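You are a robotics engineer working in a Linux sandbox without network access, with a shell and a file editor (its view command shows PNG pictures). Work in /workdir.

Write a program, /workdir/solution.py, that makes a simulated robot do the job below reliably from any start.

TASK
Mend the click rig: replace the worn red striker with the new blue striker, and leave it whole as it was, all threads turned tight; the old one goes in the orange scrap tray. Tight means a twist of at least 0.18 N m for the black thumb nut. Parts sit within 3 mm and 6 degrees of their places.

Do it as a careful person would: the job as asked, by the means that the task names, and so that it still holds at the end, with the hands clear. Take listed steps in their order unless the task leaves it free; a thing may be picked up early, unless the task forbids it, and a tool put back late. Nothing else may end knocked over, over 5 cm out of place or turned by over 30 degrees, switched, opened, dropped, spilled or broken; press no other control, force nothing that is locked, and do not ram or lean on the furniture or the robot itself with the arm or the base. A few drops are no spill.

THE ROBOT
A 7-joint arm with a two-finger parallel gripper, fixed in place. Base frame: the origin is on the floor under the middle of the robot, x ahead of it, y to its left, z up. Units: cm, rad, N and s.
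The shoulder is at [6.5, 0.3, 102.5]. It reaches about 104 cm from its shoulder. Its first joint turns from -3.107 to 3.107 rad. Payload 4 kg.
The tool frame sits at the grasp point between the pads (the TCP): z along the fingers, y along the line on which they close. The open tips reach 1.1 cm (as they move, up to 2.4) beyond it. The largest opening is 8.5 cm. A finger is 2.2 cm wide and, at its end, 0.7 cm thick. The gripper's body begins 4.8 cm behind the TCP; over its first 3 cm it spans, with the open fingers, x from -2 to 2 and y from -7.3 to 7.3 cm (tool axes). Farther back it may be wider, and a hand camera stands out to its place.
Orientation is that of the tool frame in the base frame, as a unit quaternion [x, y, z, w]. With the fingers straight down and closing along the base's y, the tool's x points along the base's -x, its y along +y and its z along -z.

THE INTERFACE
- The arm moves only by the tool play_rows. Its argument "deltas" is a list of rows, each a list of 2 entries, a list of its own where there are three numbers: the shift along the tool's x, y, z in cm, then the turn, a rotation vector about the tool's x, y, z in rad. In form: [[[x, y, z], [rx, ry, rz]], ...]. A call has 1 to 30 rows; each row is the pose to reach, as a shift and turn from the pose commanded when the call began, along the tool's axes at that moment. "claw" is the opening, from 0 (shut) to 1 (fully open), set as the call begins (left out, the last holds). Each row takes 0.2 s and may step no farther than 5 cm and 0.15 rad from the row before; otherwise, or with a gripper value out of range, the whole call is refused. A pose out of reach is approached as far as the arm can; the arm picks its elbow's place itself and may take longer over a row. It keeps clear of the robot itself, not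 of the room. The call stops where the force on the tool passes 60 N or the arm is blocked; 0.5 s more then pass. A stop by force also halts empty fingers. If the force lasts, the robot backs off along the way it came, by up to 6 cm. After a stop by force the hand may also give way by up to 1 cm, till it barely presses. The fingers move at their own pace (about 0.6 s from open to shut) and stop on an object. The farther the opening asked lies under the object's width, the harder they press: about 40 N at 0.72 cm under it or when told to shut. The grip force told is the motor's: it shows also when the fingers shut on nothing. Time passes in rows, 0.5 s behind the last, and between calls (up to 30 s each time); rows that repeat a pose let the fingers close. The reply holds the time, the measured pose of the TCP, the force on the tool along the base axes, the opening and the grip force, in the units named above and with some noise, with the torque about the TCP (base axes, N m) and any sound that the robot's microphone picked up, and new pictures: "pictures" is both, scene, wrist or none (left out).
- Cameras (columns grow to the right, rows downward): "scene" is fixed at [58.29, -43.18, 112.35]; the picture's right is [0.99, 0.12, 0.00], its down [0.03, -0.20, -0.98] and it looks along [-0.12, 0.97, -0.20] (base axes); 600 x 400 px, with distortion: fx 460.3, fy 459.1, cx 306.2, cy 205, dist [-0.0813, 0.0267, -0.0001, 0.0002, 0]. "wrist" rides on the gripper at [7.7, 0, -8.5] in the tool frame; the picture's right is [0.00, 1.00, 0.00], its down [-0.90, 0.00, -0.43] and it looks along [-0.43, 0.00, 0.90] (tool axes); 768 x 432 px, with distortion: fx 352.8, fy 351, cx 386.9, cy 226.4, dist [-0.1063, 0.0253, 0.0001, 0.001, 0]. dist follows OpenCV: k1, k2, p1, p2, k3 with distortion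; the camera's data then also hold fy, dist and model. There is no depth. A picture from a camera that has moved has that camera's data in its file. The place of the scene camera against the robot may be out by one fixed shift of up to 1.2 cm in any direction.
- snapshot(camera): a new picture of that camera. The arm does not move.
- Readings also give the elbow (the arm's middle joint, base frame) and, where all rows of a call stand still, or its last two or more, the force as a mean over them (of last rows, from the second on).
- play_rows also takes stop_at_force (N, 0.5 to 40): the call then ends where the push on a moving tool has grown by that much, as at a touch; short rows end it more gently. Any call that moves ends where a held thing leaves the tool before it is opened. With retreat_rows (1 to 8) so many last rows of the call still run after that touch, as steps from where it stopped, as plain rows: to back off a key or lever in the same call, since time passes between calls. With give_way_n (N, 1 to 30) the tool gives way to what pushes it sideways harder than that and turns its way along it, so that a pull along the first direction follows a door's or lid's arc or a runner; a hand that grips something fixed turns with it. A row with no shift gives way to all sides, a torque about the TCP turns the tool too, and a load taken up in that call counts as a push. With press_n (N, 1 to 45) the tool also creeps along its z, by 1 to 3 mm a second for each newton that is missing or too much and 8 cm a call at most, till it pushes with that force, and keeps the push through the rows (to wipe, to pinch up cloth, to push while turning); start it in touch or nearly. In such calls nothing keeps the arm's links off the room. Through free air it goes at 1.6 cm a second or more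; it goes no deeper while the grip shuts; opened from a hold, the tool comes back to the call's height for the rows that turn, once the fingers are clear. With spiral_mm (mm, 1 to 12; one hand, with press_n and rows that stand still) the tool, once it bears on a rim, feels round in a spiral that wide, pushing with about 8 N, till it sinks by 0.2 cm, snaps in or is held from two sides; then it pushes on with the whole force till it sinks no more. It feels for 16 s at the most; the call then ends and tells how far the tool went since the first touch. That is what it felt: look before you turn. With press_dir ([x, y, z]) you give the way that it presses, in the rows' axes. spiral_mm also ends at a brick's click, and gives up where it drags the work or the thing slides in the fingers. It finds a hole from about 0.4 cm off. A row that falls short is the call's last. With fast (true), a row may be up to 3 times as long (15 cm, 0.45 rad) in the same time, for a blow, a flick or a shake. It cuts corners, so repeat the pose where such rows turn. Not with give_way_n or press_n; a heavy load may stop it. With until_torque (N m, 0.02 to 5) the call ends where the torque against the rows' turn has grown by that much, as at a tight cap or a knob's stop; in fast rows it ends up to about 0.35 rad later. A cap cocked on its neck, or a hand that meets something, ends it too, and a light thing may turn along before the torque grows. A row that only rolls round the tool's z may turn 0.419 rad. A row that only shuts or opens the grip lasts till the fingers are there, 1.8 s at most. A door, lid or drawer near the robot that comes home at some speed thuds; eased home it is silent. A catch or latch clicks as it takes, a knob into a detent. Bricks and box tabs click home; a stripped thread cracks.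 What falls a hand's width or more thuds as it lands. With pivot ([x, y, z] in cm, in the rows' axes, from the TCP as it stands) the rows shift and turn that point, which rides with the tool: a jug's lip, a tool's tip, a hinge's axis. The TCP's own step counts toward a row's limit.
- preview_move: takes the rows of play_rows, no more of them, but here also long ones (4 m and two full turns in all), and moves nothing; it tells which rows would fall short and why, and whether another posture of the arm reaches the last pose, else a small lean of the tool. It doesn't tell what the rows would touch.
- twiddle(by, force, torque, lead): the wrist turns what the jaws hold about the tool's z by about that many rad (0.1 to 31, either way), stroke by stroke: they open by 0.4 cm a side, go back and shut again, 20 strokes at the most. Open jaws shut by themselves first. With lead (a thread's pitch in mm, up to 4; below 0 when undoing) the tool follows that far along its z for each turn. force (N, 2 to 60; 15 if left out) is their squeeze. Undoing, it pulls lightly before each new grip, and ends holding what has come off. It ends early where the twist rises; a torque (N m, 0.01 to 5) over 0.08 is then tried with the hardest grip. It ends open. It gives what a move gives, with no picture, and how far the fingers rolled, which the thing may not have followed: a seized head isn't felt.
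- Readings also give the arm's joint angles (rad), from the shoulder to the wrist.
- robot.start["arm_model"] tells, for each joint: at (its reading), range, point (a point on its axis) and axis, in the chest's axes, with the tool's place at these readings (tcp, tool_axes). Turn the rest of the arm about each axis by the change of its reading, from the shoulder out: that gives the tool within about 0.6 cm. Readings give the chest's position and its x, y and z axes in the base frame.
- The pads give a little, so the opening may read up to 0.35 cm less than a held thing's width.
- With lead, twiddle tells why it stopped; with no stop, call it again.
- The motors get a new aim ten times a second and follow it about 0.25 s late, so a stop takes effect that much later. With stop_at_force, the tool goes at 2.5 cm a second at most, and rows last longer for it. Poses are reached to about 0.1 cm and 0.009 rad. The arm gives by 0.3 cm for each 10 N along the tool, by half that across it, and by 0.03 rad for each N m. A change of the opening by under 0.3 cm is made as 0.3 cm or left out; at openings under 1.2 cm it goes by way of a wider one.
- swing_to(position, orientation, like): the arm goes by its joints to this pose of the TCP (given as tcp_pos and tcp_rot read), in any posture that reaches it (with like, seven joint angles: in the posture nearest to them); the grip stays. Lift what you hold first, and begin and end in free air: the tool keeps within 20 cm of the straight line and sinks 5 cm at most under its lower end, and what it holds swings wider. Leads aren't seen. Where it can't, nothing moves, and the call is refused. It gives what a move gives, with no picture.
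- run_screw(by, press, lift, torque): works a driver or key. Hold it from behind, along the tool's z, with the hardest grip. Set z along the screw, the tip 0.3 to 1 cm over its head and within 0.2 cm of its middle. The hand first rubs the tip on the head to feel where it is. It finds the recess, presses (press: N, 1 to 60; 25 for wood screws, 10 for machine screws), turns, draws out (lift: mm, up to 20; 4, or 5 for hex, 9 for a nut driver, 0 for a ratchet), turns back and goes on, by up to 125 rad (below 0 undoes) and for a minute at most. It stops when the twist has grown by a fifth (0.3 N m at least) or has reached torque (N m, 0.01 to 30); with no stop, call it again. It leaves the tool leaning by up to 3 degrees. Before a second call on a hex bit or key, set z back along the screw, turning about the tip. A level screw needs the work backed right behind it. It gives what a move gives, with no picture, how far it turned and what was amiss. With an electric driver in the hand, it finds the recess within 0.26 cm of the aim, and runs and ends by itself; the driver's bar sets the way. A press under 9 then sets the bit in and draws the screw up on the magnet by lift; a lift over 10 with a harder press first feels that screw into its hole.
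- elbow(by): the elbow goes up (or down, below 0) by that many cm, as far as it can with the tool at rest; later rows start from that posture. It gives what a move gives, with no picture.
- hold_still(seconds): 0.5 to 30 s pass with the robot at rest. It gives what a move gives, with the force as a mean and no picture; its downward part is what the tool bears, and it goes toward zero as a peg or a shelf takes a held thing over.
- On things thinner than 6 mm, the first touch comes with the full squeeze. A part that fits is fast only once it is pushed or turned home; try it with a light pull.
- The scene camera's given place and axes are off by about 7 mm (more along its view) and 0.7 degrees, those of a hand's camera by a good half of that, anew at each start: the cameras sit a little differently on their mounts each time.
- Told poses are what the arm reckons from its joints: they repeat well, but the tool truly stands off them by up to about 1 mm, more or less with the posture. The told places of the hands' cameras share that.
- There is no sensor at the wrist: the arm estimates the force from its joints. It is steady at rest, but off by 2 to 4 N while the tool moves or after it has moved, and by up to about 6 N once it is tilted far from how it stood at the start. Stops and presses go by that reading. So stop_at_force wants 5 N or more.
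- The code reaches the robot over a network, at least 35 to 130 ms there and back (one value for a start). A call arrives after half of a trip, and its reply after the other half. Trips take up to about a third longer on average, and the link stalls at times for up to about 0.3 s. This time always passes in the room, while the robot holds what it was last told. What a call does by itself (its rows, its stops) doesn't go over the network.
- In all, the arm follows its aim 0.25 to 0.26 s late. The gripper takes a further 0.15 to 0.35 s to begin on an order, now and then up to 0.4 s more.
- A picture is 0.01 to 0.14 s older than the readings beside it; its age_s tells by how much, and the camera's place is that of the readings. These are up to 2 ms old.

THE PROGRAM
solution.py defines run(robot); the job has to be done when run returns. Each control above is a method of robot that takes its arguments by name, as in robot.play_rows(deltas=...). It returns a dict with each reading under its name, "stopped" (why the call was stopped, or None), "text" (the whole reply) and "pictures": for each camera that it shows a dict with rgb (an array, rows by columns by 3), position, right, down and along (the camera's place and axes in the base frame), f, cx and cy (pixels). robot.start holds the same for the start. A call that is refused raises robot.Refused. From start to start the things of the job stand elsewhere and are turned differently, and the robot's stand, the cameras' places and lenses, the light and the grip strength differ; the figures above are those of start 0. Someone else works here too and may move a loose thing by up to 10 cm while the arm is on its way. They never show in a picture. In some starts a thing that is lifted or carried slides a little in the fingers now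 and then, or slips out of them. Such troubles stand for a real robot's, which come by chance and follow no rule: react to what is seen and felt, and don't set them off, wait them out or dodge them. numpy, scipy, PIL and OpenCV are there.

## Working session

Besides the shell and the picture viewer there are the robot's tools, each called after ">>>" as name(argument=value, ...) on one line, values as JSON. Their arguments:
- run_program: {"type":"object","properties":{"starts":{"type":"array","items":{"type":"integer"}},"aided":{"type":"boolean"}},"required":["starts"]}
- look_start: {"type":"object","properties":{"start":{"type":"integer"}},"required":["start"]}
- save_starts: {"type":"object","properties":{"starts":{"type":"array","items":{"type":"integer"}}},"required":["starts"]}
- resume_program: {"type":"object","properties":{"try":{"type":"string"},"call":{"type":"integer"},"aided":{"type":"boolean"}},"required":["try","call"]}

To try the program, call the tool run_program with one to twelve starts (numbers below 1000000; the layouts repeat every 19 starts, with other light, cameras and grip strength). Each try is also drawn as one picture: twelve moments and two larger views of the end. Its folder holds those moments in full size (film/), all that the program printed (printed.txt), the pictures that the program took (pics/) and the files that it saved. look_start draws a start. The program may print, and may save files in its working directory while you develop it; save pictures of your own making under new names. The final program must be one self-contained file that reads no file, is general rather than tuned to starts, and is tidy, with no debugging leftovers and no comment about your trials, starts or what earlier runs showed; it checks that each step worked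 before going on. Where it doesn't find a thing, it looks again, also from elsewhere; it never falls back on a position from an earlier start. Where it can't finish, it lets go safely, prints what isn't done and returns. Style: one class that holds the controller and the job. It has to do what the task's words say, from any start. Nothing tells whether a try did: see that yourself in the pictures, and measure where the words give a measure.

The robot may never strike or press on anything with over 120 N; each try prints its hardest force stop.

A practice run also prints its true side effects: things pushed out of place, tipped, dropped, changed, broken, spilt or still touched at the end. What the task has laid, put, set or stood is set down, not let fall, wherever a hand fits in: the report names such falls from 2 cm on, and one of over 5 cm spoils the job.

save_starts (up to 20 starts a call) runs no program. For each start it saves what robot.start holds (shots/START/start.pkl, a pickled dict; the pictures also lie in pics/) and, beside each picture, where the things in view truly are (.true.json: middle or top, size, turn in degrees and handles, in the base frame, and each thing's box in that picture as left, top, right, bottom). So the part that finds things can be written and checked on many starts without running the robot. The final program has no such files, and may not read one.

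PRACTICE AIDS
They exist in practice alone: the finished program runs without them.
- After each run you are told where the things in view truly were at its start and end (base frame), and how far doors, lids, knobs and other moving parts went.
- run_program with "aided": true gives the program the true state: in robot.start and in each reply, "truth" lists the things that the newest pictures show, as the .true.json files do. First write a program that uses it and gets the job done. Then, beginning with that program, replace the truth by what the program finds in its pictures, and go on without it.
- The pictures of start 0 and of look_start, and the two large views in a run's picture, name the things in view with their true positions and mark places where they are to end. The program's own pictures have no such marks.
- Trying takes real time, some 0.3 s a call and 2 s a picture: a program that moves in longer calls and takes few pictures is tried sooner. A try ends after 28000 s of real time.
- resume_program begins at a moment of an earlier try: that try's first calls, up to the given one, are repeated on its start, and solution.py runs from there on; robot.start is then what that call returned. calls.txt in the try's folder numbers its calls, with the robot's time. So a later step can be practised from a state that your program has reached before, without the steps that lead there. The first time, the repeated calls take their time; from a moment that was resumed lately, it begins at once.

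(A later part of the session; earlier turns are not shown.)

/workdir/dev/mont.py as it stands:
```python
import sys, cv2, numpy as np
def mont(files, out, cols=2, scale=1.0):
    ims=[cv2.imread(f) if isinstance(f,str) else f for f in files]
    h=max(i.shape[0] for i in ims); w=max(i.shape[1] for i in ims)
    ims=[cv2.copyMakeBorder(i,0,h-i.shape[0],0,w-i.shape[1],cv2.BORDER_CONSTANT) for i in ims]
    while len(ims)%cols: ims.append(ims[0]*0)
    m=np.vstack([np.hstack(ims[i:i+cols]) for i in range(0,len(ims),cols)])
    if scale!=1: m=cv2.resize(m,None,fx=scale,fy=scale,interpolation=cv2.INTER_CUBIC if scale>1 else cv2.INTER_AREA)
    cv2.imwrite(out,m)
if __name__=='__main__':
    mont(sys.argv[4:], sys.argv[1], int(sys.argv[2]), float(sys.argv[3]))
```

>>> run_program(starts=[1,4,14], aided=true)

```text
start 1: the program ran to its end; ended at 1170 s after 186 calls; force stops 0; side effects: none; picture: runs/007_start1/film.png
truly, at the start (base frame, cm): new blue striker middle [58.0, -43.5, 79.0], turned -90.0 degrees; blue striker middle [54.0, -23.1, 82.4], turned -90.0 degrees; orange buffer middle [54.0, -19.9, 85.5], turned -90.0 degrees; orange buffer middle [54.0, -23.1, 85.5], turned -90.0 degrees; white coil block middle [54.0, -21.5, 87.7], turned -90.0 degrees; yellow clamp bar middle [54.0, -21.5, 89.3], turned -90.0 degrees; black thumb nut middle [54.0, -12.7, 90.4], turned -90.0 degrees; black thumb nut middle [54.0, -30.3, 90.4], turned -90.0 degrees; worn red striker middle [54.0, -19.9, 82.4], turned -90.0 degrees; orange scrap tray top [58.0, 4.5, 75.4], turned -90.0 degrees; right mouse button middle [55.7, -19.7, 78.9], turned to -0.0 degrees (shut 0.0, open 1.0)
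truly, at the end (base frame, cm): new blue striker middle [54.0, -19.9, 82.4], turned -90.0 degrees; blue striker middle [54.0, -23.1, 82.4], turned -90.0 degrees; orange buffer middle [54.0, -19.9, 85.5], turned -90.0 degrees; orange buffer middle [54.0, -23.1, 85.5], turned -90.0 degrees; white coil block middle [54.0, -21.6, 87.7], turned -90.0 degrees; yellow clamp bar middle [54.0, -21.6, 89.3], turned -90.0 degrees; black thumb nut middle [54.0, -12.7, 90.4], turned 90.0 degrees; black thumb nut middle [54.0, -30.3, 90.4], turned -48.0 degrees; worn red striker middle [58.0, 4.5, 78.7], turned 0.0 degrees; orange scrap tray top [58.0, 4.5, 75.4], turned -90.0 degrees; yellow speed button middle [57.4, -21.5, 79.6], slid to -0.0 (shut 0.0, open 0.1); right mouse button middle [55.7, -19.7, 78.9], turned to -0.0 degrees (shut 0.0, open 1.0); left mouse button middle [55.7, -23.3, 78.9], turned to -0.0 degrees (shut 0.0, open 1.0); frosted light guide middle [59.4, -21.5, 79.0], turned -90.0 degrees; scroll wheel middle [54.9, -21.5, 78.6], turned to -0.0 degrees (shut 0.0, open 360.0); yellow thumb button middle [57.1, -24.6, 78.4], slid to -0.0 (shut 0.0, open 0.1)
truly, parts that move: right mouse button turns from 0 (shut) to 1 (open) degrees: -0 at the start, -0 to -0 on the way, -0 at the end; left mouse button turns from 0 (shut) to 1 (open) degrees: -0 at the start, -0 to -0 on the way, -0 at the end; yellow speed button slides from 0 (shut) to 1 (open) mm: -0 at the start, -0 to -0 on the way, -0 at the end; yellow thumb button slides from 0 (shut) to 1 (open) mm: -0 at the start, -0 to -0 on the way, -0 at the end; scroll wheel turns from 0 (shut) to 360 (open) degrees: -0 at the start, -0 to -0 on the way, -0 at the end
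widdle: t=1029.9 [ 8.9  -0.03 93.58] yaw=-130.2 e=[ 0.11 -0.1  -0.28] a=[   -9.     7. -2273.] F=[ 0.4  1.3 -1.5] Tz=0.0 w=4.16 ff=0.0 q357=[ 0.83 -0.58 -2.88] 
       ['fingers rolled: 14.835', 'strokes: 6']
      black thumb nut [-8.8  0.  90.4] 90.0 0
      black thumb nut [ 8.8 -0.  90.9] -43.0 0
[179] twiddle: t=1090.5 [ 8.89  0.03 93.36] yaw=-130.3 e=[-0.01  0.06 -0.22] a=[ -6. -11.  -2.] F=[-0.3  0.8 -0.5] Tz=0.09 w=4.16 ff=0.0 q357=[ 0.86 -0.6  -2.88] 
       ['fingers rolled: 12.566', 'strokes: 5']
      black thumb nut [-8.8  0.  90.4] 90.0 0
      black thumb nut [ 8.8 -0.  90.6] -43.0 0
[181] twiddle: t=1159.4 [ 8.87 -0.   93.2 ] yaw=-74.4 e=[-0.02 -0.03 -0.16] a=[  6.  10. 977.] F=[-1.5  1.1 -1. ] Tz=0.01 w=4.13 ff=0.1 q357=[ 0.64 -0.45 -1.99] the twist at the wrist rose to the torque asked for
       ['fingers rolled: 11.903', 'strokes: 6', 'stopped: the twist at the wrist rose to the torque asked for']
      black thumb nut [-8.8  0.  90.4] 90.0 0
      black thumb nut [ 8.8 -0.  90.4] -48.0 0
[183] go: t=1161.2 [ 8.93 -0.03 96.22] yaw=-74.4 e=[ 0.06 -0.03  0.02] a=[ 0. -2.  0.] F=[-1.1  0.6 -1.2] Tz=-0.22 w=4.13 ff=0.1 q357=[ 0.65 -0.44 -2.01] 
      black thumb nut [-8.8  0.  90.4] 90.0 0
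      black thumb nut [ 8.8 -0.  90.4] -48.0 0
[184] go: t=1162.2 [  8.89  -0.03 100.22] yaw=-74.4 e=[ 0.02 -0.03  0.02] a=[ 0. -2.  0.] F=[-0.2  1.5 -1.9] Tz=-0.02 w=4.13 ff=0.0 q357=[ 0.66 -0.42 -2.03] 
ik [-0.424  0.533  0.     1.157  0.     1.451  0.424]
[185] swing: t=1170.1 [  0.01  -0.07 104.  ] yaw=89.8 e=[ 0.01 -0.07  0.  ] a=[-4.  2. -4.] F=[ 0.2  1.3 -0.5] Tz=-0.07 w=4.13 ff=0.1 q357=[ 0.02 -0.01  0.43] 
[-0.417  0.534  0.016  1.155 -0.009  1.456  0.426]
      new blue striker [-1.6  0.  82.4] -90.0 0
      blue striker [ 1.6 -0.  82.4] -90.0 0
      orange buffer [-1.6  0.  85.5] -90.0 0
      orange buffer [ 1.6 -0.  85.5] -90.0 0
      white coil block [ 0.1 -0.  87.7] -90.0 0
      yellow clamp bar [ 0.1 -0.  89.3] -90.0 0
      black thumb nut [-8.8  0.  90.4] 90.0 0
      black thumb nut [ 8.8 -0.  90.4] -48.0 0
      worn red striker [-26.    4.   78.7] 0.0 0
      orange scrap tray [-26.    4.   75.4] -90.0 None
      yellow speed button [ 0.   3.4 79.6] None None
      right mouse button [-1.8  1.7 78.9] None None
      left mouse button [ 1.8  1.7 78.9] None None
      frosted light guide [ 0.   5.4 79. ] -90.0 0
      scroll wheel [ 0.   0.9 78.6] None None
      yellow thumb button [ 3.1  3.1 78.4] None None
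real 2748.5489962100983

start 4: the program crashed; ended at 616 s after 102 calls; force stops 0; side effects: none; picture: runs/007_start4/film.png
truly, at the start (base frame, cm): new blue striker middle [48.5, 63.0, 79.0], turned 0.0 degrees; blue striker middle [28.1, 59.0, 82.4], turned 0.0 degrees; orange buffer middle [24.9, 59.0, 85.5], turned 0.0 degrees; orange buffer middle [28.1, 59.0, 85.5], turned 0.0 degrees; white coil block middle [26.5, 59.0, 87.7], turned 0.0 degrees; yellow clamp bar middle [26.5, 59.0, 89.3], turned 0.0 degrees; black thumb nut middle [17.7, 59.0, 90.4], turned 0.0 degrees; black thumb nut middle [35.3, 59.0, 90.4], turned 0.0 degrees; worn red striker middle [24.9, 59.0, 82.4], turned 0.0 degrees; orange scrap tray top [0.5, 63.0, 75.4], turned 0.0 degrees
truly, at the end (base frame, cm): new blue striker middle [48.5, 63.0, 79.0], turned 0.0 degrees; blue striker middle [28.1, 59.0, 82.4], turned 0.0 degrees; orange buffer middle [11.5, 41.9, 75.7], turned 0.0 degrees; orange buffer middle [28.1, 59.0, 85.5], turned 0.0 degrees; white coil block middle [26.5, 46.0, 76.3], turned 0.0 degrees; yellow clamp bar middle [26.5, 37.9, 75.3], turned 0.0 degrees; black thumb nut middle [43.5, 46.0, 75.8], turned 178.0 degrees; black thumb nut middle [43.5, 39.0, 75.8], turned 178.0 degrees; worn red striker middle [0.5, 63.0, 78.7], turned 90.0 degrees; orange scrap tray top [0.5, 63.0, 75.4], turned 0.0 degrees; yellow speed button middle [26.5, 62.4, 79.6], slid to -0.0 (shut 0.0, open 0.1); right mouse button middle [24.7, 60.7, 78.9], turned to -0.0 degrees (shut 0.0, open 1.0); scroll wheel middle [26.5, 59.9, 78.6], turned to -0.0 degrees (shut 0.0, open 360.0); left mouse button middle [28.3, 60.7, 78.9], turned to -0.0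 degrees (shut 0.0, open 1.0); frosted light guide middle [26.5, 64.4, 79.0], turned 0.0 degrees; yellow thumb button middle [29.6, 62.1, 78.4], slid to -0.0 (shut 0.0, open 0.1)
truly, parts that move: yellow speed button slides from 0 (shut) to 1 (open) mm: -0 at the start, -0 to -0 on the way, -0 at the end; right mouse button turns from 0 (shut) to 1 (open) degrees: -0 at the start, -0 to -0 on the way, -0 at the end; left mouse button turns from 0 (shut) to 1 (open) degrees: -0 at the start, -0 to -0 on the way, -0 at the end; yellow thumb button slides from 0 (shut) to 1 (open) mm: -0 at the start, -0 to -0 on the way, -0 at the end; scroll wheel turns from 0 (shut) to 360 (open) degrees: -0 at the start, -0 to -0 on the way, -0 at the end
1 [-25.96   3.98  99.04] yaw=90.0 e=[ 0.04 -0.02  0.04] a=[3. 3. 0.] F=[ 0.3  0.8 -1.5] Tz=-0.08 w=4.05 ff=0.0 q357=[-0.04  0.04 -0.1 ] 
      new blue striker [22.  4. 79.] 0.0 0
      blue striker [ 1.6  0.  82.4] 0.0 0
      worn red striker [-26.    4.   78.7] 90.0 0
ik [ 1.258  0.812  0.     0.805 -0.     1.524 -1.258]
[96] swing: t=605.3 [-1.55 -0.03 99.03] yaw=0.1 e=[ 0.05 -0.03  0.03] a=[2. 4. 2.] F=[-0.4  0.7 -0.1] Tz=-0.16 w=4.05 ff=0.0 q357=[ 0.02 -0.02 -1.25] 
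[ 1.264  0.812  0.019  0.805 -0.017  1.525 -1.246]
[97] go: t=606.7 [-1.66  0.   90.04] yaw=0.2 e=[-0.06  0.    0.04] a=[2. 4. 4.] F=[-0.3  0.1 -0.2] Tz=-0.02 w=4.05 ff=0.1 q357=[ 0.02 -0.02 -1.25] 
[98] go: t=607.9 [-1.56 -0.03 99.02] yaw=0.2 e=[ 0.04 -0.03  0.02] a=[0. 4. 4.] F=[-1.8  0.9 -0.5] Tz=-0.03 w=4.05 ff=0.0 q357=[ 0.02 -0.02 -1.25] 
ik [ 1.268  0.88   0.     0.67  -0.     1.592  0.303]
[99] swing: t=613.2 [-1.6   1.98 99.03] yaw=90.2 e=[ 0.   -0.02  0.03] a=[-1. -4.  3.] F=[-1.3  0.9 -0.5] Tz=-0.04 w=4.05 ff=0.1 q357=[-0.05  0.04  0.29] 
[ 1.255  0.883 -0.047  0.665  0.04   1.595  0.29 ]
[100] go: t=614.8 [-1.6  -3.02 90.02] yaw=90.2 e=[ 0.   -0.02  0.02] a=[-1. -4.  3.] F=[ 0.1  0.4 -0.8] Tz=0.01 w=4.05 ff=0.1 q357=[-0.03  0.03  0.31] 
[101] go: t=616.0 [-1.58 -2.99 98.99] yaw=90.2 e=[ 0.02  0.01 -0.01] a=[-1. -4.  3.] F=[-0.1  0.7 -0.7] Tz=-0.03 w=4.05 ff=0.0 q357=[-0.04  0.03  0.31] 
ik [ 0.975  1.21   0.    -0.    -0.     1.809 -0.975]
real 1398.3128485679626
Traceback (most recent call last):
  File "solution.py", line 183, in run
    fetch(s, s.W(22, 4, 82.27), 3.4, 0, 'striker')
    ~~~~~^^^^^^^^^^^^^^^^^^^^^^^^^^^^^^^^^^^^^^^^^
  File "solution.py", line 105, in fetch
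    s.swing(np.r_[at[:2], 99], O)
    ~~~~~~~^^^^^^^^^^^^^^^^^^^^^^
  File "solution.py", line 47, in swing
    r = s.take(s.robot.swing_to(position=p.tolist(), orientation=Rot.from_matrix(R).as_quat().tolist(), like=q.tolist()), 'swing')
               ~~~~~~~~~~~~~~~~^^^^^^^^^^^^^^^^^^^^^^^^^^^^^^^^^^^^^^^^^^^^^^^^^^^^^^^^^^^^^^^^^^^^^^^^^^^^^^^^^^^^^^^^^
Refused: it found no way there; nothing moved

start 14: the program ran to its end; ended at 1122 s after 183 calls; force stops 0; side effects: none; picture: runs/007_start14/film.png
truly, at the start (base frame, cm): new blue striker middle [58.0, -33.5, 79.0], turned -90.0 degrees; blue striker middle [54.0, -13.1, 82.4], turned -90.0 degrees; orange buffer middle [54.0, -9.9, 85.5], turned -90.0 degrees; orange buffer middle [54.0, -13.1, 85.5], turned -90.0 degrees; white coil block middle [54.0, -11.5, 87.7], turned -90.0 degrees; yellow clamp bar middle [54.0, -11.5, 89.3], turned -90.0 degrees; black thumb nut middle [54.0, -2.7, 90.4], turned -90.0 degrees; black thumb nut middle [54.0, -20.3, 90.4], turned -90.0 degrees; worn red striker middle [54.0, -9.9, 82.4], turned -90.0 degrees; orange scrap tray top [53.4, 6.4, 75.4], turned -16.0 degrees; left mouse button middle [55.7, -13.3, 78.9], turned to -0.0 degrees (shut 0.0, open 1.0); right mouse button middle [55.7, -9.7, 78.9], turned to -0.0 degrees (shut 0.0, open 1.0); finished mouse middle [58.4, -11.5, 78.1], turned -90.0 degrees; white palm cover middle [62.2, -11.5, 78.6], turned -90.0 degrees
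truly, at the end (base frame, cm): new blue striker middle [54.0, -9.9, 82.4], turned -90.0 degrees; blue striker middle [54.0, -13.1, 82.4], turned -90.0 degrees; orange buffer middle [54.1, -9.9, 85.5], turned -112.0 degrees; orange buffer middle [54.0, -13.1, 85.5], turned -90.0 degrees; white coil block middle [54.0, -11.5, 87.7], turned -90.0 degrees; yellow clamp bar middle [54.0, -11.5, 89.3], turned -90.0 degrees; black thumb nut middle [54.0, -2.7, 90.4], turned 90.0 degrees; black thumb nut middle [54.0, -20.3, 90.4], turned 86.0 degrees; worn red striker middle [53.4, 6.4, 78.7], turned 0.0 degrees; orange scrap tray top [53.4, 6.4, 75.4], turned -16.0 degrees; yellow speed button middle [57.4, -11.5, 79.6], slid to -0.0 (shut 0.0, open 0.1); right mouse button middle [55.7, -9.7, 78.9], turned to -0.0 degrees (shut 0.0, open 1.0); left mouse button middle [55.7, -13.3, 78.9], turned to -0.0 degrees (shut 0.0, open 1.0); frosted light guide middle [59.4, -11.5, 79.0], turned -90.0 degrees; scroll wheel middle [54.9, -11.5, 78.6], turned to -0.0 degrees (shut 0.0, open 360.0); yellow thumb button middle [57.1, -14.6, 78.4], slid to -0.0 (shut 0.0, open 0.1)
truly, parts that move: left mouse button turns from 0 (shut) to 1 (open) degrees: -0 at the start, -0 to -0 on the way, -0 at the end; right mouse button turns from 0 (shut) to 1 (open) degrees: -0 at the start, -0 to -0 on the way, -0 at the end; yellow speed button slides from 0 (shut) to 1 (open) mm: -0 at the start, -0 to -0 on the way, -0 at the end; yellow thumb button slides from 0 (shut) to 1 (open) mm: -0 at the start, -0 to -0 on the way, -0 at the end; scroll wheel turns from 0 (shut) to 360 (open) degrees: -0 at the start, -0 to -0 on the way, -0 at the end
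 0
[174] twiddle: t=991.3 [ 8.8  -0.01 92.82] yaw=-130.6 e=[-0.03 -0.03 -0.34] a=[    6.    18. -2279.] F=[-0.1  0.   1.5] Tz=0.04 w=4.21 ff=0.1 q357=[ 0.92 -0.6  -2.97] 
       ['fingers rolled: 14.835', 'strokes: 6']
      black thumb nut [-8.8  0.  90.4] 90.0 0
      black thumb nut [ 8.8 -0.  90.8] -42.0 0
[176] twiddle: t=1051.2 [ 8.77 -0.   92.72] yaw=-130.7 e=[-0.03  0.01 -0.1 ] a=[-13. -17.  -2.] F=[ 0.  -1.2 -0.1] Tz=0.02 w=4.21 ff=0.2 q357=[ 0.95 -0.6  -2.97] 
       ['fingers rolled: 12.566', 'strokes: 5']
      black thumb nut [-8.8  0.  90.4] 90.0 0
      black thumb nut [ 8.8 -0.  90.6] -43.0 0
[178] twiddle: t=1116.9 [ 8.79  0.01 92.53] yaw=59.4 e=[ 0.02  0.01 -0.19] a=[   36.    14. -2965.] F=[-0.  -1.1  2.6] Tz=0.03 w=4.16 ff=0.0 q357=[ 0.13 -0.08 -0.07] the twist at the wrist rose to the torque asked for
       ['fingers rolled: 10.105', 'strokes: 6', 'stopped: the twist at the wrist rose to the torque asked for']
      black thumb nut [-8.8  0.  90.4] 90.0 0
      black thumb nut [ 8.8 -0.  90.4] 86.0 0
[180] go: t=1118.8 [ 8.75 -0.   95.6 ] yaw=59.4 e=[-0.04 -0.01  0.07] a=[ 1. -2. -0.] F=[ 1.  -1.1  2.7] Tz=-0.11 w=4.16 ff=0.0 q357=[ 0.13 -0.07 -0.08] 
      black thumb nut [-8.8  0.  90.4] 90.0 0
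      black thumb nut [ 8.8 -0.  90.4] 86.0 0
[181] go: t=1119.8 [ 8.75 -0.02 99.56] yaw=59.4 e=[-0.04 -0.03  0.03] a=[0. 0. 0.] F=[0.8 0.2 2.1] Tz=-0.02 w=4.16 ff=0.0 q357=[ 0.14 -0.07 -0.08] 
ik [-0.238  0.452 -0.     1.29  -0.     1.399  0.238]
[182] swing: t=1121.4 [ -0.04   0.02 104.04] yaw=90.0 e=[-0.04  0.02  0.04] a=[-2.  0.  0.] F=[ 1.4 -1.7 -0.1] Tz=0.01 w=4.16 ff=0.0 q357=[-0.    0.    0.24] 
[-0.237  0.454 -0.002  1.288  0.     1.401  0.237]
      new blue striker [-1.6  0.  82.4] -90.0 0
      blue striker [ 1.6 -0.  82.4] -90.0 0
      orange buffer [-1.6  0.1 85.5] -112.0 0
      orange buffer [ 1.6 -0.  85.5] -90.0 0
      white coil block [ 0.   0.  87.7] -90.0 0
      yellow clamp bar [ 0.   0.  89.3] -90.0 0
      black thumb nut [-8.8  0.  90.4] 90.0 0
      black thumb nut [ 8.8 -0.  90.4] 86.0 0
      worn red striker [-17.9  -0.6  78.7] 0.0 1
      orange scrap tray [-17.9  -0.6  75.4] -16.0 None
      yellow speed button [ 0.   3.4 79.6] None None
      right mouse button [-1.8  1.7 78.9] None None
      left mouse button [ 1.8  1.7 78.9] None None
      frosted light guide [ 0.   5.4 79. ] -90.0 0
      scroll wheel [ 0.   0.9 78.6] None None
      yellow thumb button [ 3.1  3.1 78.4] None None
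real 2536.886613368988
```

```bash
cd /workdir; ls runs
```

```text
002_start1
003_start1
004_start1
005_start1
006_start1
006_start17
006_start4
007_start1
007_start14
007_start4
```

```bash
cd /workdir; for r in 007_start1 007_start14; do echo == $r; grep -v -e '^ik' -e '^\[-\?[ 0-9]*\.[0-9 ]* ' runs/$r/printed.txt | grep -v 'swing:' | grep -v "^      " | sed -e 's/q357=\[[^]]*\]//' -e 's/yaw=[-0-9.]* //' -e 's/: the force on the.*//' -e 's/Tz=[-0-9.]* //' | tr -s ' ' | awk -F'[][]' '($2>=110 && $2<=176) || /stopped|claw|rel/' | cut -c1-130 | tail -n +5 | head -${N:-80}; N=0; done
```

```text
== 007_start1
[11] claw: t=27.8 [ -0.05 -10.01 100.03] e=[-0.05 -0.01 0.03] a=[0. 6. 0.] F=[-0.6 1.8 0.5] w=4.4 ff=0.2 
[22] go: t=256.4 [ 17. -12.95 77.92] e=[0. 0.05 0.47] a=[ 3. -0. 3.] F=[-0.1 0.2 0.6] w=2.81 ff=40.2 stopped in row 9
[24] claw: t=257.7 [ 17.01 -12.95 77.92] e=[ 0.01 -0. 0. ] a=[0. 0. 0.] F=[0.1 0.4 0.2] w=4.35 ff=0.1 
[37] go: t=486.8 [ 17.02 -20. 77.75] e=[ 0.02 -0. 0.3 ] a=[ 1. -1. -3.] F=[0. 0.8 0.7] w=2.81 ff=39.4 stopped in row 9
[39] claw: t=488.2 [ 17.03 -19.99 77.75] e=[0.01 0.01 0. ] a=[0. 0. 0.] F=[0.3 1. 0.5] w=4.35 ff=0.1 
[46] claw: t=501.6 [ 1.48 0.02 91.51] e=[-0.02 0.02 -0.04] a=[-1. 1. 3.] F=[ 0.1 0.8 -0.5] w=2.4 ff=39.3 
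[47] go: t=503.0 [ 1.52 -0. 92.96] e=[ 0.02 -0. -2.04] a=[0. 0. 3.] F=[-0.1 0.4 -0.6] w=0.0 ff=32.0 stopped in row 5: the held thi
[51] go: t=511.2 [ 1.48 -20.97 77.44] e=[-0.02 0.03 0.34] a=[-3. 0. 1.] F=[0.2 0.6 0.8] w=0.0 ff=31.8 stopped in row 9
[53] claw: t=512.7 [ 1.48 -20.99 77.47] e=[-0. -0.02 0.03] a=[0. 0. 0.] F=[0. 0.9 0.5] w=4.48 ff=0.1 
[59] claw: t=524.2 [ 1.47 0.01 89.51] e=[-0.03 0.01 0.01] a=[-0. -3. 1.] F=[-0.6 0.9 1.1] w=3.21 ff=39.7 
[64] go: t=536.5 [ 1.51 -12.99 78.09] e=[0.01 0.01 0.39] a=[ 1. -1. 1.] F=[-0.9 0.3 -3.8] w=3.21 ff=40.0 stopped in row 9
[66] claw: t=537.9 [ 1.51 -12.98 78.1 ] e=[0. 0.01 0.01] a=[0. 0. 0.] F=[-0.7 -0.1 -0.8] w=5.05 ff=0.1 
[73] claw: t=548.5 [-1.61 -0.01 87.44] e=[-0.01 -0.01 -0.01] a=[-1. -1. 1.] F=[-0.5 1.2 1.6] w=1.59 ff=19.9 
[78] go: t=559.0 [-15.02 -17.03 77.58] e=[-0.02 -0.03 0.33] a=[-1. -1. 3.] F=[0.5 0.8 1.1] w=1.59 ff=19.2 stopped in row 9
[80] claw: t=560.2 [-15.02 -17.04 77.58] e=[-0. -0.01 0. ] a=[0. 0. 0.] F=[0.3 0.6 0.8] w=3.4 ff=0.1 
[86] claw: t=570.8 [-1.6 0.07 85.74] e=[0. 0.07 0.04] a=[-3. 0. 3.] F=[-0.1 0.1 0.8] w=1.59 ff=39.3 
[93] go: t=585.3 [-25.95 3.99 82.07] e=[ 0.05 -0.01 1.07] a=[0. 2. 4.] F=[-0.4 1.1 0.4] w=1.59 ff=40.1 stopped in row 12
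[94] claw: t=586.5 [-25.95 4. 82.06] e=[ 0. 0.01 -0.01] a=[0. 0. 0.] F=[-0.5 1.1 0.5] w=4.05 ff=0.0 
[105] claw: t=613.4 [22. 4. 82.34] e=[-0. -0. 0.04] a=[-3. 0. -1.] F=[0. 0.5 0.6] w=1.59 ff=39.9 
[110] go: t=627.3 [-1.58 0.02 85.73] e=[0.02 0.02 0.43] a=[-4. 1. -3.] F=[ 0.2 -0.1 0.4] w=1.59 ff=40.3 stopped in row 19
[111] claw: t=628.5 [-1.58 0.02 85.72] e=[ 0. 0. -0.01] a=[0. 0. 0.] F=[0.1 0.2 0. ] w=3.43 ff=0.0 
[112] go: t=629.7 [-1.59 -0.04 89.01] e=[ 0.01 -0.04 0.01] a=[ 3. -3. 3.] F=[-0.7 1.3 -0.9] w=3.43 ff=0.1 
[113] go: t=631.2 [-1.62 -0.09 99.01] e=[-0.02 -0.09 0.01] a=[ 3. -3. 3.] F=[ 0.4 0.1 -2.4] w=3.43 ff=0.1 
[115] go: t=635.6 [-14.98 -17.05 81.55] e=[ 0.04 -0.02 -0.03] a=[-3. 0. -0.] F=[-0.1 0.6 -0.5] w=3.43 ff=0.1 
[116] go: t=638.2 [-15.04 -17.06 77.65] e=[-0.02 -0.03 0.04] a=[-3. 0. -0.] F=[-0.8 0.2 0.7] w=3.43 ff=0.0 
[117] claw: t=639.4 [-15.04 -17.05 77.65] e=[-0.02 -0.02 0.04] a=[-3. 0. -0.] F=[-0.8 0.3 0.8] w=1.43 ff=10.9 
[118] go: t=641.7 [-15.02 -17.01 99.08] e=[0. 0.02 0.08] a=[0. 0. 1.] F=[-0.1 0. -1.5] w=1.43 ff=10.7 
[120] go: t=645.8 [-1.63 0. 92.01] e=[-0.03 0. 0.01] a=[-3. 0. 3.] F=[-0.2 1. -0.8] w=1.43 ff=10.7 
[121] go: t=648.0 [-1.62 0.02 89.01] e=[-0.02 0.02 0.01] a=[-3. 0. 3.] F=[1.3 0.9 0.2] w=1.43 ff=10.9 
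[122] go: t=650.8 [-1.62 0.01 87.46] e=[-0.02 0.01 0.41] a=[-3. 0. 3.] F=[0.3 0.6 0. ] w=1.59 ff=16.7 stopped in row 10
[123] claw: t=652.0 [-1.62 0.01 87.46] e=[0. 0. 0.] a=[0. 0. 0.] F=[ 0.3 0.7 -0.5] w=3.4 ff=0.1 
[124] go: t=653.0 [-1.59 0. 90.05] e=[ 0.01 -0. 0.05] a=[ 3. -3. -6.] F=[-0.2 1.5 -0.9] w=3.4 ff=0.2 
[125] go: t=654.2 [-1.58 -0.13 99.01] e=[ 0.02 -0.13 0.01] a=[ 3. -3. -6.] F=[ 0.5 0.9 -1.1] w=3.4 ff=0.1 
[127] go: t=657.8 [ 1.51 -13. 82.07] e=[-0. -0.01 -0.02] a=[ 3. -0. 3.] F=[0.3 0.4 0.1] w=5.0 ff=0.1 
[128] go: t=660.4 [ 1.5 -13.02 78.1 ] e=[-0.01 -0.03 -0.02] a=[ 0. 0. -0.] F=[0.1 0. 0.8] w=5.0 ff=0.0 
[129] claw: t=662.1 [ 1.5 -13.01 78.12] e=[-0.01 -0.02 0. ] a=[ 0. 0. -0.] F=[ 0.1 -0.1 1. ] w=3.21 ff=40.1 
[130] go: t=664.1 [ 1.49 -13.02 99.1 ] e=[-0.02 -0.03 0.1 ] a=[0. 0. 3.] F=[-0.5 0.9 -3.9] w=3.21 ff=39.4 
[132] go: t=667.2 [ 1.48 -0.03 98.01] e=[-0.02 -0.03 0.01] a=[ 3. -0. 3.] F=[ 0.5 0.4 -3.6] w=3.21 ff=39.7 
[133] go: t=669.4 [ 1.5 0.01 94.96] e=[ 0. 0.01 -0.04] a=[0. 0. 3.] F=[-0.5 1.3 -2.3] w=3.21 ff=39.3 
[134] go: t=673.0 [ 1.5 -0.02 92.61] e=[-0. -0.02 3.51] a=[0. 0. 3.] F=[ 0.3 0.9 -3.9] w=3.21 ff=39.5 stopped in row 15
[135] rel: t=692.0 [ 1.44 0.07 89.44] e=[-0.06 0.09 -3.17] a=[-1. 7. -8.] F=[-0.3 1.7 3. ] w=3.21 ff=39.4 
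[136] claw: t=694.1 [ 1.44 0.05 89.46] e=[-0. -0.02 0.02] a=[0. 0. 0.] F=[-0.2 1.7 -1.5] w=5.05 ff=0.1 
[137] go: t=695.5 [ 1.32 0.04 98.75] e=[-0.18 0.04 -0.25] a=[ 3. 6. 11.] F=[-1. 1.4 -0.8] w=5.05 ff=0.0 
[139] go: t=699.7 [ 1.47 -21. 81.44] e=[-0.01 -0.03 0. ] a=[ 1. -1. -3.] F=[-1.3 1.1 -0.6] w=4.43 ff=0.1 
[140] go: t=702.3 [ 1.5 -21. 77.48] e=[ 0.02 -0.03 0.01] a=[ 1. -1. -3.] F=[-0.6 0.1 0.6] w=4.43 ff=0.1 
[141] claw: t=704.0 [ 1.5 -20.99 77.5 ] e=[ 0.02 -0.02 0.03] a=[ 1. -1. -3.] F=[-0.6 0.1 0.7] w=0.0 ff=32.1 
[142] go: t=706.3 [ 1.47 -20.98 99.09] e=[-0.01 -0.01 0.09] a=[ 4. -1. -3.] F=[ 0.9 0.1 -1.6] w=0.0 ff=32.2 
[144] go: t=709.8 [ 1.49 -0.01 97.31] e=[-0.01 -0.01 0.01] a=[ 1. 1. -3.] F=[-0.3 1.5 0.2] w=0.0 ff=31.5 
[145] go: t=712.1 [ 1.51 0.02 94.3 ] e=[0.01 0.02 0. ] a=[ 1. 1. -3.] F=[0.1 0.8 0.1] w=0.0 ff=32.3 
[146] go: t=715.6 [ 1.5 0.05 92.01] e=[0. 0.05 0.86] a=[ 1. 1. -3.] F=[-0.3 1.8 1. ] w=0.0 ff=29.5 stopped in row 15
[147] rel: t=732.8 [ 1.88 -0.18 92.01] e=[ 0.38 -0.23 0. ] a=[11. -6. -0.] F=[-0.7 0.6 7.5] w=0.0 ff=29.9 
[148] go: t=734.6 [ 1.9 -0.28 92. ] e=[ 0.02 -0.1 0.85] a=[-6. 8. 0.] F=[-0.7 2.3 0.2] w=0.0 ff=31.9 stopped in row 5
[149] claw: t=735.8 [ 1.8 -0.4 91.94] e=[-0.1 -0.12 -0.06] a=[-7. -7. -0.] F=[ 0.4 1.8 -0.7] w=4.35 ff=0.0 
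[150] go: t=737.0 [ 1.35 -0.04 99. ] e=[-0.15 -0.04 0. ] a=[-8. -6. 7.] F=[ 0. 0.7 -0.9] w=4.35 ff=0.1 
[152] go: t=740.8 [ 16.99 -13.03 81.9 ] e=[-0.01 -0.08 -0.02] a=[-4. 1. -1.] F=[-0.5 1.8 -0.6] w=4.35 ff=0.1 
[153] go: t=743.6 [ 17.02 -12.98 77.91] e=[ 0.02 -0.03 -0.04] a=[-4. 1. -1.] F=[-0.7 0.4 -0.2] w=4.35 ff=0.1 
[154] claw: t=745.2 [ 17.02 -12.97 77.93] e=[ 0.02 -0.02 -0.02] a=[-3. 0. -1.] F=[-0.8 0.4 -0.1] w=2.81 ff=39.3 
[155] go: t=747.6 [ 17.01 -12.96 99.09] e=[ 0.01 -0.01 0.09] a=[-3. 0. -0.] F=[ 0.4 0.9 -0.7] w=2.81 ff=39.7 
[157] go: t=751.0 [-8.79 -0.01 96.98] e=[ 0.01 -0.01 -0.02] a=[-4. 1. -0.] F=[0.7 1.6 0.7] w=2.81 ff=39.4 
[158] go: t=753.0 [-8.83 0. 94.61] e=[-0.03 0. 0.01] a=[-4. 1. -0.] F=[-0.8 1. 0.6] w=2.81 ff=39.6 
[159] go: t=756.1 [-8.77 0.05 93.28] e=[0.03 0.05 0.78] a=[-4. 4. -0.] F=[0.4 0.6 0.7] w=2.81 ff=39.6 stopped in row 12
[160] twiddle: t=820.3 [-8.77 0.03 93.06] e=[-0. -0.02 -0.22] a=[ -6. -4. -2276.] F=[-0. 2. 0.] w=4.16 ff=0.2 
[162] twiddle: t=879.9 [-8.76 0.03 92.79] e=[ 0.01 -0. -0.27] a=[ 4. 11. 0.] F=[ 1.1 1.2 -0.7] w=4.16 ff=0.0 
[164] twiddle: t=945.0 [-8.73 0.06 92.78] e=[ 0.03 0.03 -0.01] a=[ -54. 2. -3042.] F=[-0.6 -0.3 -1.1] w=4.24 ff=0.1 the twist at t
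[166] go: t=947.1 [-8.72 0.06 95.78] e=[ 0.01 -0. 0. ] a=[0. 0. 0.] F=[-0.5 -0.5 -1.4] w=4.24 ff=0.0 
[167] go: t=948.1 [-8.72 0.04 99.82] e=[ 0.01 -0.02 0.04] a=[0. 0. 0.] F=[-0.5 0.4 -0.4] w=4.24 ff=0.0 
[169] go: t=952.8 [ 17.04 -19.99 81.7 ] e=[ 0.02 0.01 -0.05] a=[-3. 0. -3.] F=[-1.1 0.4 0.2] w=4.51 ff=0.0 
[170] go: t=955.3 [ 16.99 -20.06 77.77] e=[-0.03 -0.06 -0.01] a=[-3. 0. -3.] F=[0.2 0.1 0.5] w=4.51 ff=0.1 
[171] claw: t=957.0 [ 17. -20.05 77.8 ] e=[-0.02 -0.05 0.02] a=[-3. 0. -3.] F=[0.1 0. 0.6] w=2.81 ff=40.4 
[172] go: t=959.3 [ 17.03 -19.98 99.1 ] e=[0.01 0.02 0.1 ] a=[-1. -1. -0.] F=[-0.5 0.5 -0.2] w=2.81 ff=39.6 
[174] go: t=962.4 [ 8.78 -0.01 96.98] e=[-0.02 -0.01 -0.02] a=[-1. -1. -0.] F=[ 0.2 0.6 -0.7] w=2.81 ff=39.9 
[175] go: t=964.3 [ 8.76 0.01 94.57] e=[-0.04 0.01 -0.03] a=[-3. 0. -0.] F=[0.1 1. 0.7] w=2.81 ff=39.7 
[176] go: t=966.6 [ 8.79 0.07 93.86] e=[-0.01 0.07 1.36] a=[-3. 0. -0.] F=[ 0. 2. -1.8] w=2.81 ff=39.7 stopped in row 8
== 007_start14
```

```bash
cd /workdir; cat > dev/lg.py <<'EOF'
import pickle, cv2, numpy as np, sys
sys.path.insert(0,'/workdir/dev')
from mont import mont
def load(run): return pickle.load(open(f'/workdir/runs/{run}/log.pkl','rb'))
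def pics(L,cam='wrist'): return [i for i,(n,r) in enumerate(L) if cam in (r.get('pictures') or {})]
def im(L,i,cam='wrist',crop=None,label=True):
    a=L[i][1]['pictures'][cam]['rgb'][:,:,::-1].copy()
    if crop: a=a[crop[1]:crop[3],crop[0]:crop[2]].copy()
    if label: cv2.putText(a,str(i),(3,16),0,0.6,(0,0,255),2)
    return a
EOF
python3 -c "
import sys; sys.path.insert(0,'dev')
from lg import *
L=load('007_start1'); P=pics(L); print(P)
Q=[i for i in P if 12<i<104]
mont([im(L,i,crop=(184,0,584,432)) for i in Q[:40]],'v/m.png',10,0.55)
"
```

```text
[0, 2, 4, 6, 8, 10, 13, 14, 18, 21, 23, 24, 25, 26, 28, 29, 33, 36, 38, 39, 40, 41, 43, 46, 47, 50, 52, 53, 54, 55, 57, 59, 60, 63, 65, 66, 67, 68, 70, 71, 73, 74, 77, 79, 80, 81, 82, 84, 86, 87, 88, 90, 92, 93, 94, 95, 97, 100, 103, 105, 106, 108, 109, 110, 111, 112, 115, 117, 118, 120, 121, 122, 123, 124, 127, 129, 130, 132, 133, 134, 135, 136, 137, 139, 141, 142, 144, 145, 146, 147, 148, 149, 150, 152, 154, 155, 157, 158, 159, 161, 163, 165, 166, 169, 171, 172, 174, 175, 176, 178, 180, 182, 183, 186]
```

View /workdir/v/m.png

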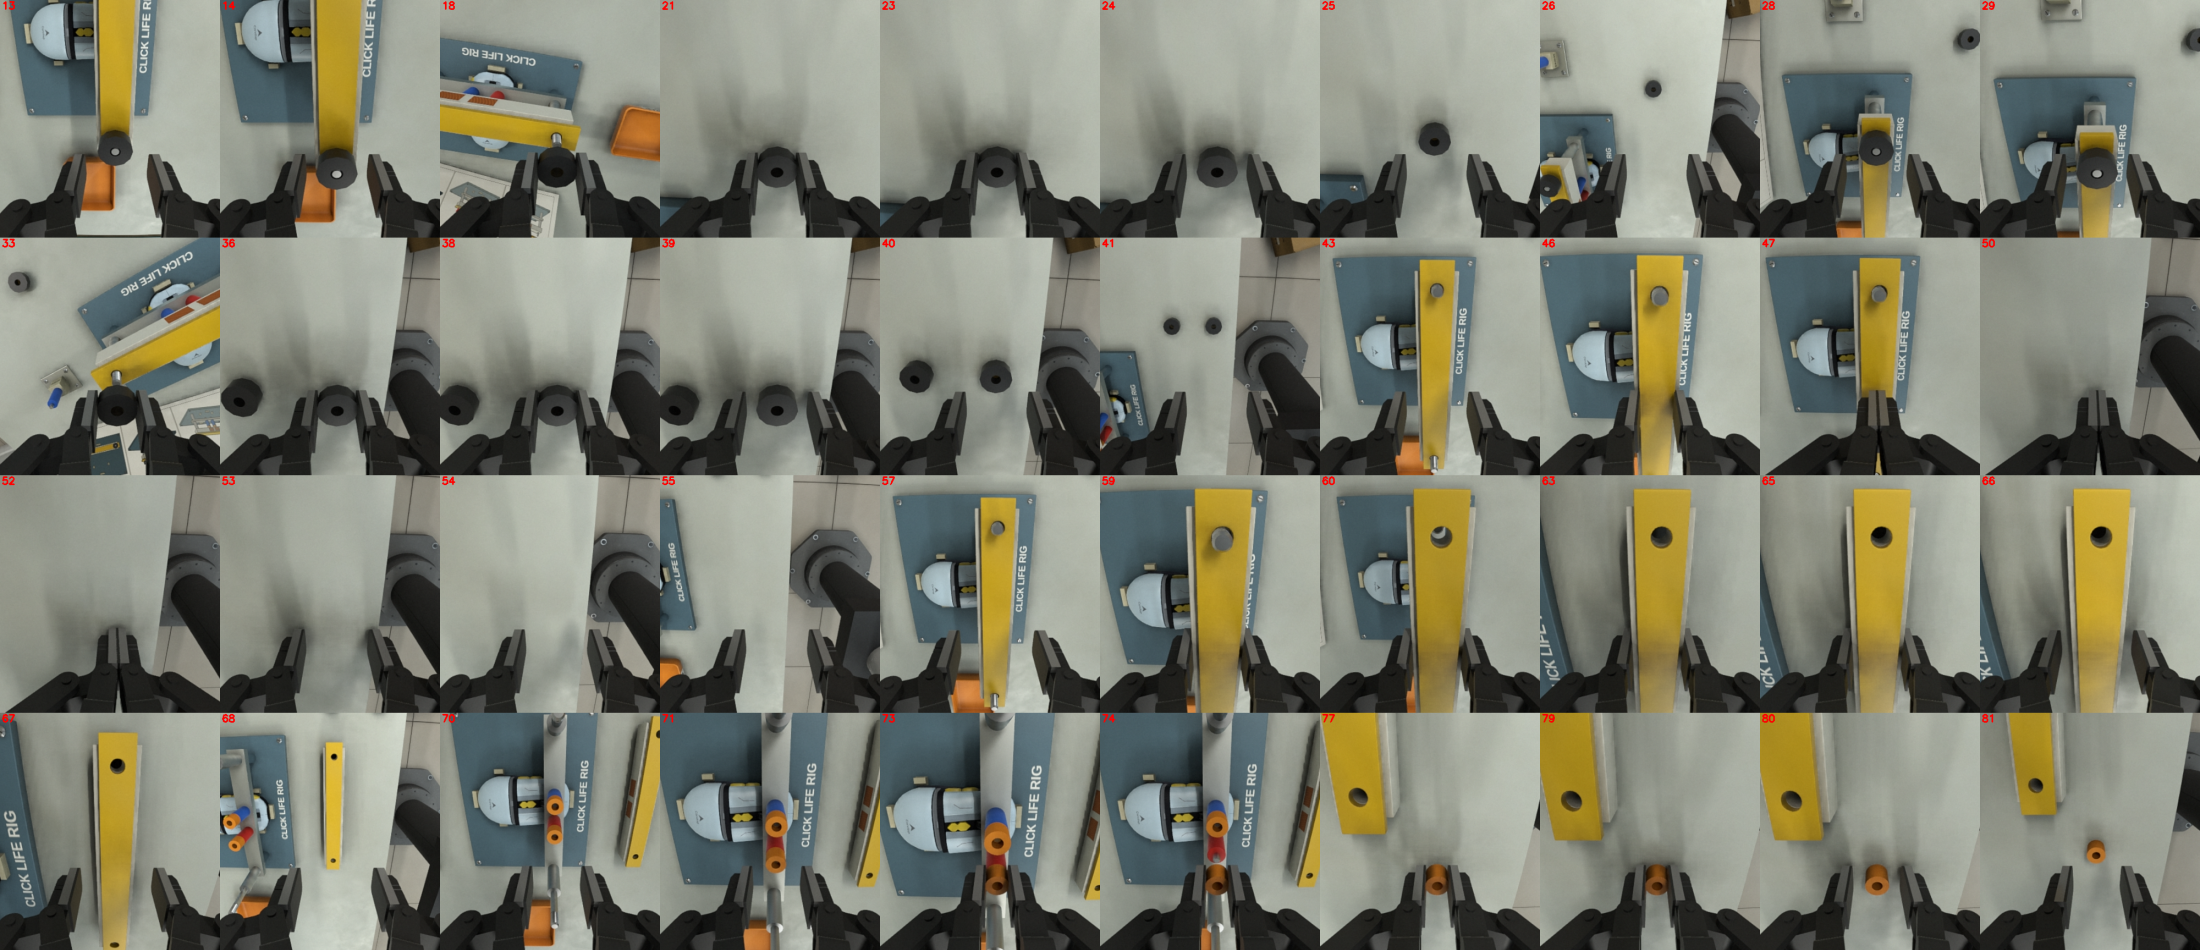

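```bash
cd /workdir; cat > dev/ev.sh <<'EOF'
#!/bin/bash
grep -v -e '^ik' runs/$1/printed.txt | grep -v 'swing:' | grep "^\[[0-9]*\] " | sed -e 's/q357=\[[^]]*\]//' -e 's/yaw=[-0-9.]* //' -e 's/: the force on the.*//' -e 's/Tz=[-0-9.]* //' -e 's/ a=\[[^]]*\]//' -e 's/ t=[0-9.]*//' | tr -s ' ' | grep -E "$2" | cut -c1-120
EOF
chmod +x dev/ev.sh; dev/ev.sh 007_start14 'stopped|rel|twiddle|ff=[1-9][0-9].*claw|claw.*ff=[1-9][0-9]'; echo; dev/ev.sh 007_start4 'stopped|rel|claw.*ff=[1-9][0-9]'; grep -A1 -h ' rel: ' runs/007_start1/printed.txt runs/007_start14/printed.txt | grep "^      \['" ; grep -h -A1 'held thi' runs/007_start1/printed.txt | tail -1
python3 -c "
import sys; sys.path.insert(0,'dev')
from lg import *
L=load('007_start14'); P=pics(L); print(P)
"
```

```text
[4] rel: [ 0.01 -0.03 99.99] e=[ 0.01 -0.03 -0.01] F=[ 2.2 -1.5 0.9] w=8.53 ff=0.0 
[6] rel: [ 0.03 -0.02 100.01] e=[ 0.03 -0.02 0.01] F=[ 0.1 -2.7 1.8] w=8.53 ff=0.1 
[8] rel: [ 0.01 -0.02 100.01] e=[ 0.01 -0.02 0.01] F=[0.2 0.6 3.2] w=8.53 ff=0.0 
[10] rel: [ 0.04 -9.98 100.01] e=[0.04 0.02 0.01] F=[-0.2 0.9 0.8] w=8.53 ff=0.0 
[15] twiddle: [-8.81 0. 92.67] e=[-0.01 0. 0.32] F=[1.6 0.2 0.7] w=4.21 ff=0.1 
[16] twiddle: [-8.79 0.01 92.91] e=[0.02 0.01 0.24] F=[ 1.1 -0.8 1. ] w=4.21 ff=0.2 
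[17] twiddle: [-8.82 -0.03 93.65] e=[-0.03 -0.04 0.74] F=[-0. -0.7 2.7] w=2.81 ff=31.6 it has come off its thread and is
[22] go: [ 16.98 -12.97 77.82] e=[-0.02 0.03 0.37] F=[-0.5 -0.4 2.6] w=2.81 ff=31.3 stopped in row 9
[30] twiddle: [ 8.79 -0. 92.67] e=[-0.01 0. 0.32] F=[ 0.4 -1.8 3.2] w=4.21 ff=0.0 
[31] twiddle: [ 8.83 0.06 92.93] e=[0.04 0.06 0.26] F=[ 0.6 -0.8 1.8] w=4.21 ff=0.1 
[32] twiddle: [ 8.8 -0.02 93.64] e=[-0.03 -0.08 0.71] F=[ 0.8 -1.7 2.7] w=2.81 ff=31.5 it has come off its thread and is
[37] go: [ 16.98 -19.99 77.79] e=[-0.02 0.01 0.34] F=[ 1. -0.8 3.4] w=2.81 ff=31.9 stopped in row 9
[46] claw: [ 1.5 -0.05 91.54] e=[-0. -0.05 -0.01] F=[-0.4 -1.4 2.4] w=2.39 ff=31.5 
[51] go: [ 1.51 -20.93 77.54] e=[0.01 0.07 0.44] F=[-0.8 -2.6 1.6] w=2.39 ff=31.6 stopped in row 9
[59] claw: [ 1.48 0.03 89.48] e=[-0.02 0.03 -0.02] F=[-1.1 -1.2 1.4] w=3.2 ff=32.4 
[64] go: [ 1.48 -12.95 78.09] e=[-0.02 0.05 0.39] F=[-0. -1.2 -0.1] w=3.2 ff=31.9 stopped in row 9
[73] claw: [-1.57 0.01 87.44] e=[ 0.03 0.01 -0.01] F=[-1.5 0.4 3. ] w=1.61 ff=12.1 
[78] go: [-15. -16.97 77.57] e=[-0. 0.03 0.32] F=[ 0.2 -0.5 2.6] w=1.48 ff=8.9 stopped in row 9
[86] claw: [-1.58 -0.03 85.71] e=[ 0.02 -0.03 0.01] F=[0.1 1.1 1.9] w=1.61 ff=32.1 
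[93] go: [-17.91 -0.59 82.03] e=[-0.01 0.01 1.03] F=[ 0.2 -0. 3.3] w=1.61 ff=31.8 stopped in row 12
[105] claw: [21.98 4.02 82.31] e=[-0.02 0.02 0.01] F=[-1.2 0.4 1.8] w=1.61 ff=31.6 
[110] go: [-1.58 -0.05 85.71] e=[ 0.02 -0.05 0.41] F=[2.1 0.2 3.1] w=1.61 ff=32.2 stopped in row 19
[129] claw: [ 1.48 -12.92 78.08] e=[ 0. 0.03 -0.04] F=[ 1.4 -0.7 1.2] w=3.2 ff=31.5 
[134] go: [ 1.5 0.02 89.49] e=[0. 0.02 0.39] F=[ 0.6 0.1 -1.4] w=3.2 ff=31.5 stopped in row 30
[140] claw: [ 1.51 -20.94 77.55] e=[-0. -0.01 -0.02] F=[ 0.4 -2.3 2. ] w=2.39 ff=32.3 
[145] go: [ 1.53 0.08 91.69] e=[0.03 0.08 0.54] F=[ 0.2 -0.7 1. ] w=2.39 ff=32.1 stopped in row 16
[151] claw: [ 16.94 -12.97 77.83] e=[-0.04 0. -0.02] F=[-0.3 -0.1 2.1] w=2.81 ff=31.4 
[156] go: [-8.82 0.02 93.18] e=[-0.02 0.02 0.68] F=[ 0.5 -0. 1.8] w=2.81 ff=31.4 stopped in row 13
[157] twiddle: [-8.79 -0.01 92.91] e=[ 0.03 -0.03 -0.27] F=[ 1.1 -1.8 1.8] w=4.21 ff=0.1 
[159] twiddle: [-8.81 0.05 92.7 ] e=[-0.02 0.06 -0.21] F=[ 0.1 -1.2 3.7] w=4.21 ff=0.2 
[161] twiddle: [-8.8 0.07 92.49] e=[ 0.01 0.02 -0.21] F=[ 0.7 -0.5 2.1] w=4.21 ff=0.0 the twist at the wrist rose to the
[168] claw: [ 16.99 -20.01 77.83] e=[ 0.01 -0.02 0.01] F=[ 0.6 -0.2 2.8] w=2.81 ff=31.7 
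[173] go: [ 8.83 0.02 93.16] e=[0.03 0.02 0.66] F=[ 0.3 -0.7 3.8] w=2.81 ff=31.9 stopped in row 13
[174] twiddle: [ 8.8 -0.01 92.82] e=[-0.03 -0.03 -0.34] F=[-0.1 0. 1.5] w=4.21 ff=0.1 
[176] twiddle: [ 8.77 -0. 92.72] e=[-0.03 0.01 -0.1 ] F=[ 0. -1.2 -0.1] w=4.21 ff=0.2 
[178] twiddle: [ 8.79 0.01 92.53] e=[ 0.02 0.01 -0.19] F=[-0. -1.1 2.6] w=4.16 ff=0.0 the twist at the wrist rose to the

[4] rel: [ 0.03 0.03 100.04] e=[0.03 0.03 0.04] F=[-1.2 1.4 0.9] w=8.51 ff=0.1 
[6] rel: [ 0. 0.03 100. ] e=[0. 0.03 0. ] F=[0.2 0.2 0.1] w=8.51 ff=0.1 
[8] rel: [-0.02 -0.01 99.98] e=[-0.02 -0.01 -0.02] F=[-0.2 0.4 1.3] w=8.51 ff=0.1 
[10] rel: [-0.01 -9.98 99.97] e=[-0.01 0.02 -0.03] F=[-0.4 0.9 -0.4] w=8.51 ff=0.0 
[22] go: [ 16.99 -12.94 77.9 ] e=[-0.01 0.06 0.45] F=[-0.9 0.3 1.1] w=2.79 ff=39.3 stopped in row 9
[37] go: [ 16.98 -20.01 77.98] e=[-0.02 -0.01 0.53] F=[-0.4 0.1 1.1] w=2.79 ff=39.8 stopped in row 9
[46] claw: [ 1.48 -0.01 91.54] e=[-0.02 -0.01 -0.01] F=[ 0. 1. -0.8] w=2.39 ff=39.6 
[51] go: [ 1.48 -21.03 77.56] e=[-0.02 -0.03 0.46] F=[-1.1 0.4 -0.6] w=2.39 ff=39.0 stopped in row 9
[59] claw: [ 1.54 0. 89.5 ] e=[0.04 0. 0. ] F=[-1.3 0.4 0.6] w=3.19 ff=39.4 
[64] go: [ 1.53 -12.99 78.09] e=[0.03 0.01 0.39] F=[ 1.4 0. -2. ] w=3.19 ff=40.1 stopped in row 9
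[73] claw: [-1.61 0.01 87.46] e=[-0.01 0.01 0.01] F=[-0.6 0.4 0.2] w=1.6 ff=15.5 
[78] go: [-14.99 -17.03 77.64] e=[ 0.01 -0.03 0.39] F=[-0.6 -0.5 0.3] w=1.6 ff=15.2 stopped in row 9
[86] claw: [-1.6 0.01 85.72] e=[0. 0.01 0.02] F=[-1.7 0.1 0.4] w=1.6 ff=39.8 
[93] go: [-26.02 4. 82.06] e=[-0.02 0. 1.06] F=[-0.2 -0.3 1.7] w=1.6 ff=39.5 stopped in row 12
      yellow clamp bar [-0.  -0.1 89.3] -90.0 0
[0, 2, 4, 6, 8, 10, 13, 14, 18, 21, 23, 24, 25, 26, 28, 29, 33, 36, 38, 39, 40, 41, 43, 46, 47, 50, 52, 53, 54, 55, 57, 59, 60, 63, 65, 66, 67, 68, 70, 71, 73, 74, 77, 79, 80, 81, 82, 84, 86, 87, 88, 90, 92, 93, 94, 95, 97, 100, 103, 105, 106, 108, 109, 110, 111, 112, 115, 117, 118, 120, 121, 122, 123, 124, 127, 129, 130, 132, 133, 134, 135, 136, 138, 140, 141, 143, 144, 145, 146, 147, 149, 151, 152, 154, 155, 156, 158, 160, 162, 163, 166, 168, 169, 171, 172, 173, 175, 177, 179, 180, 183]
```

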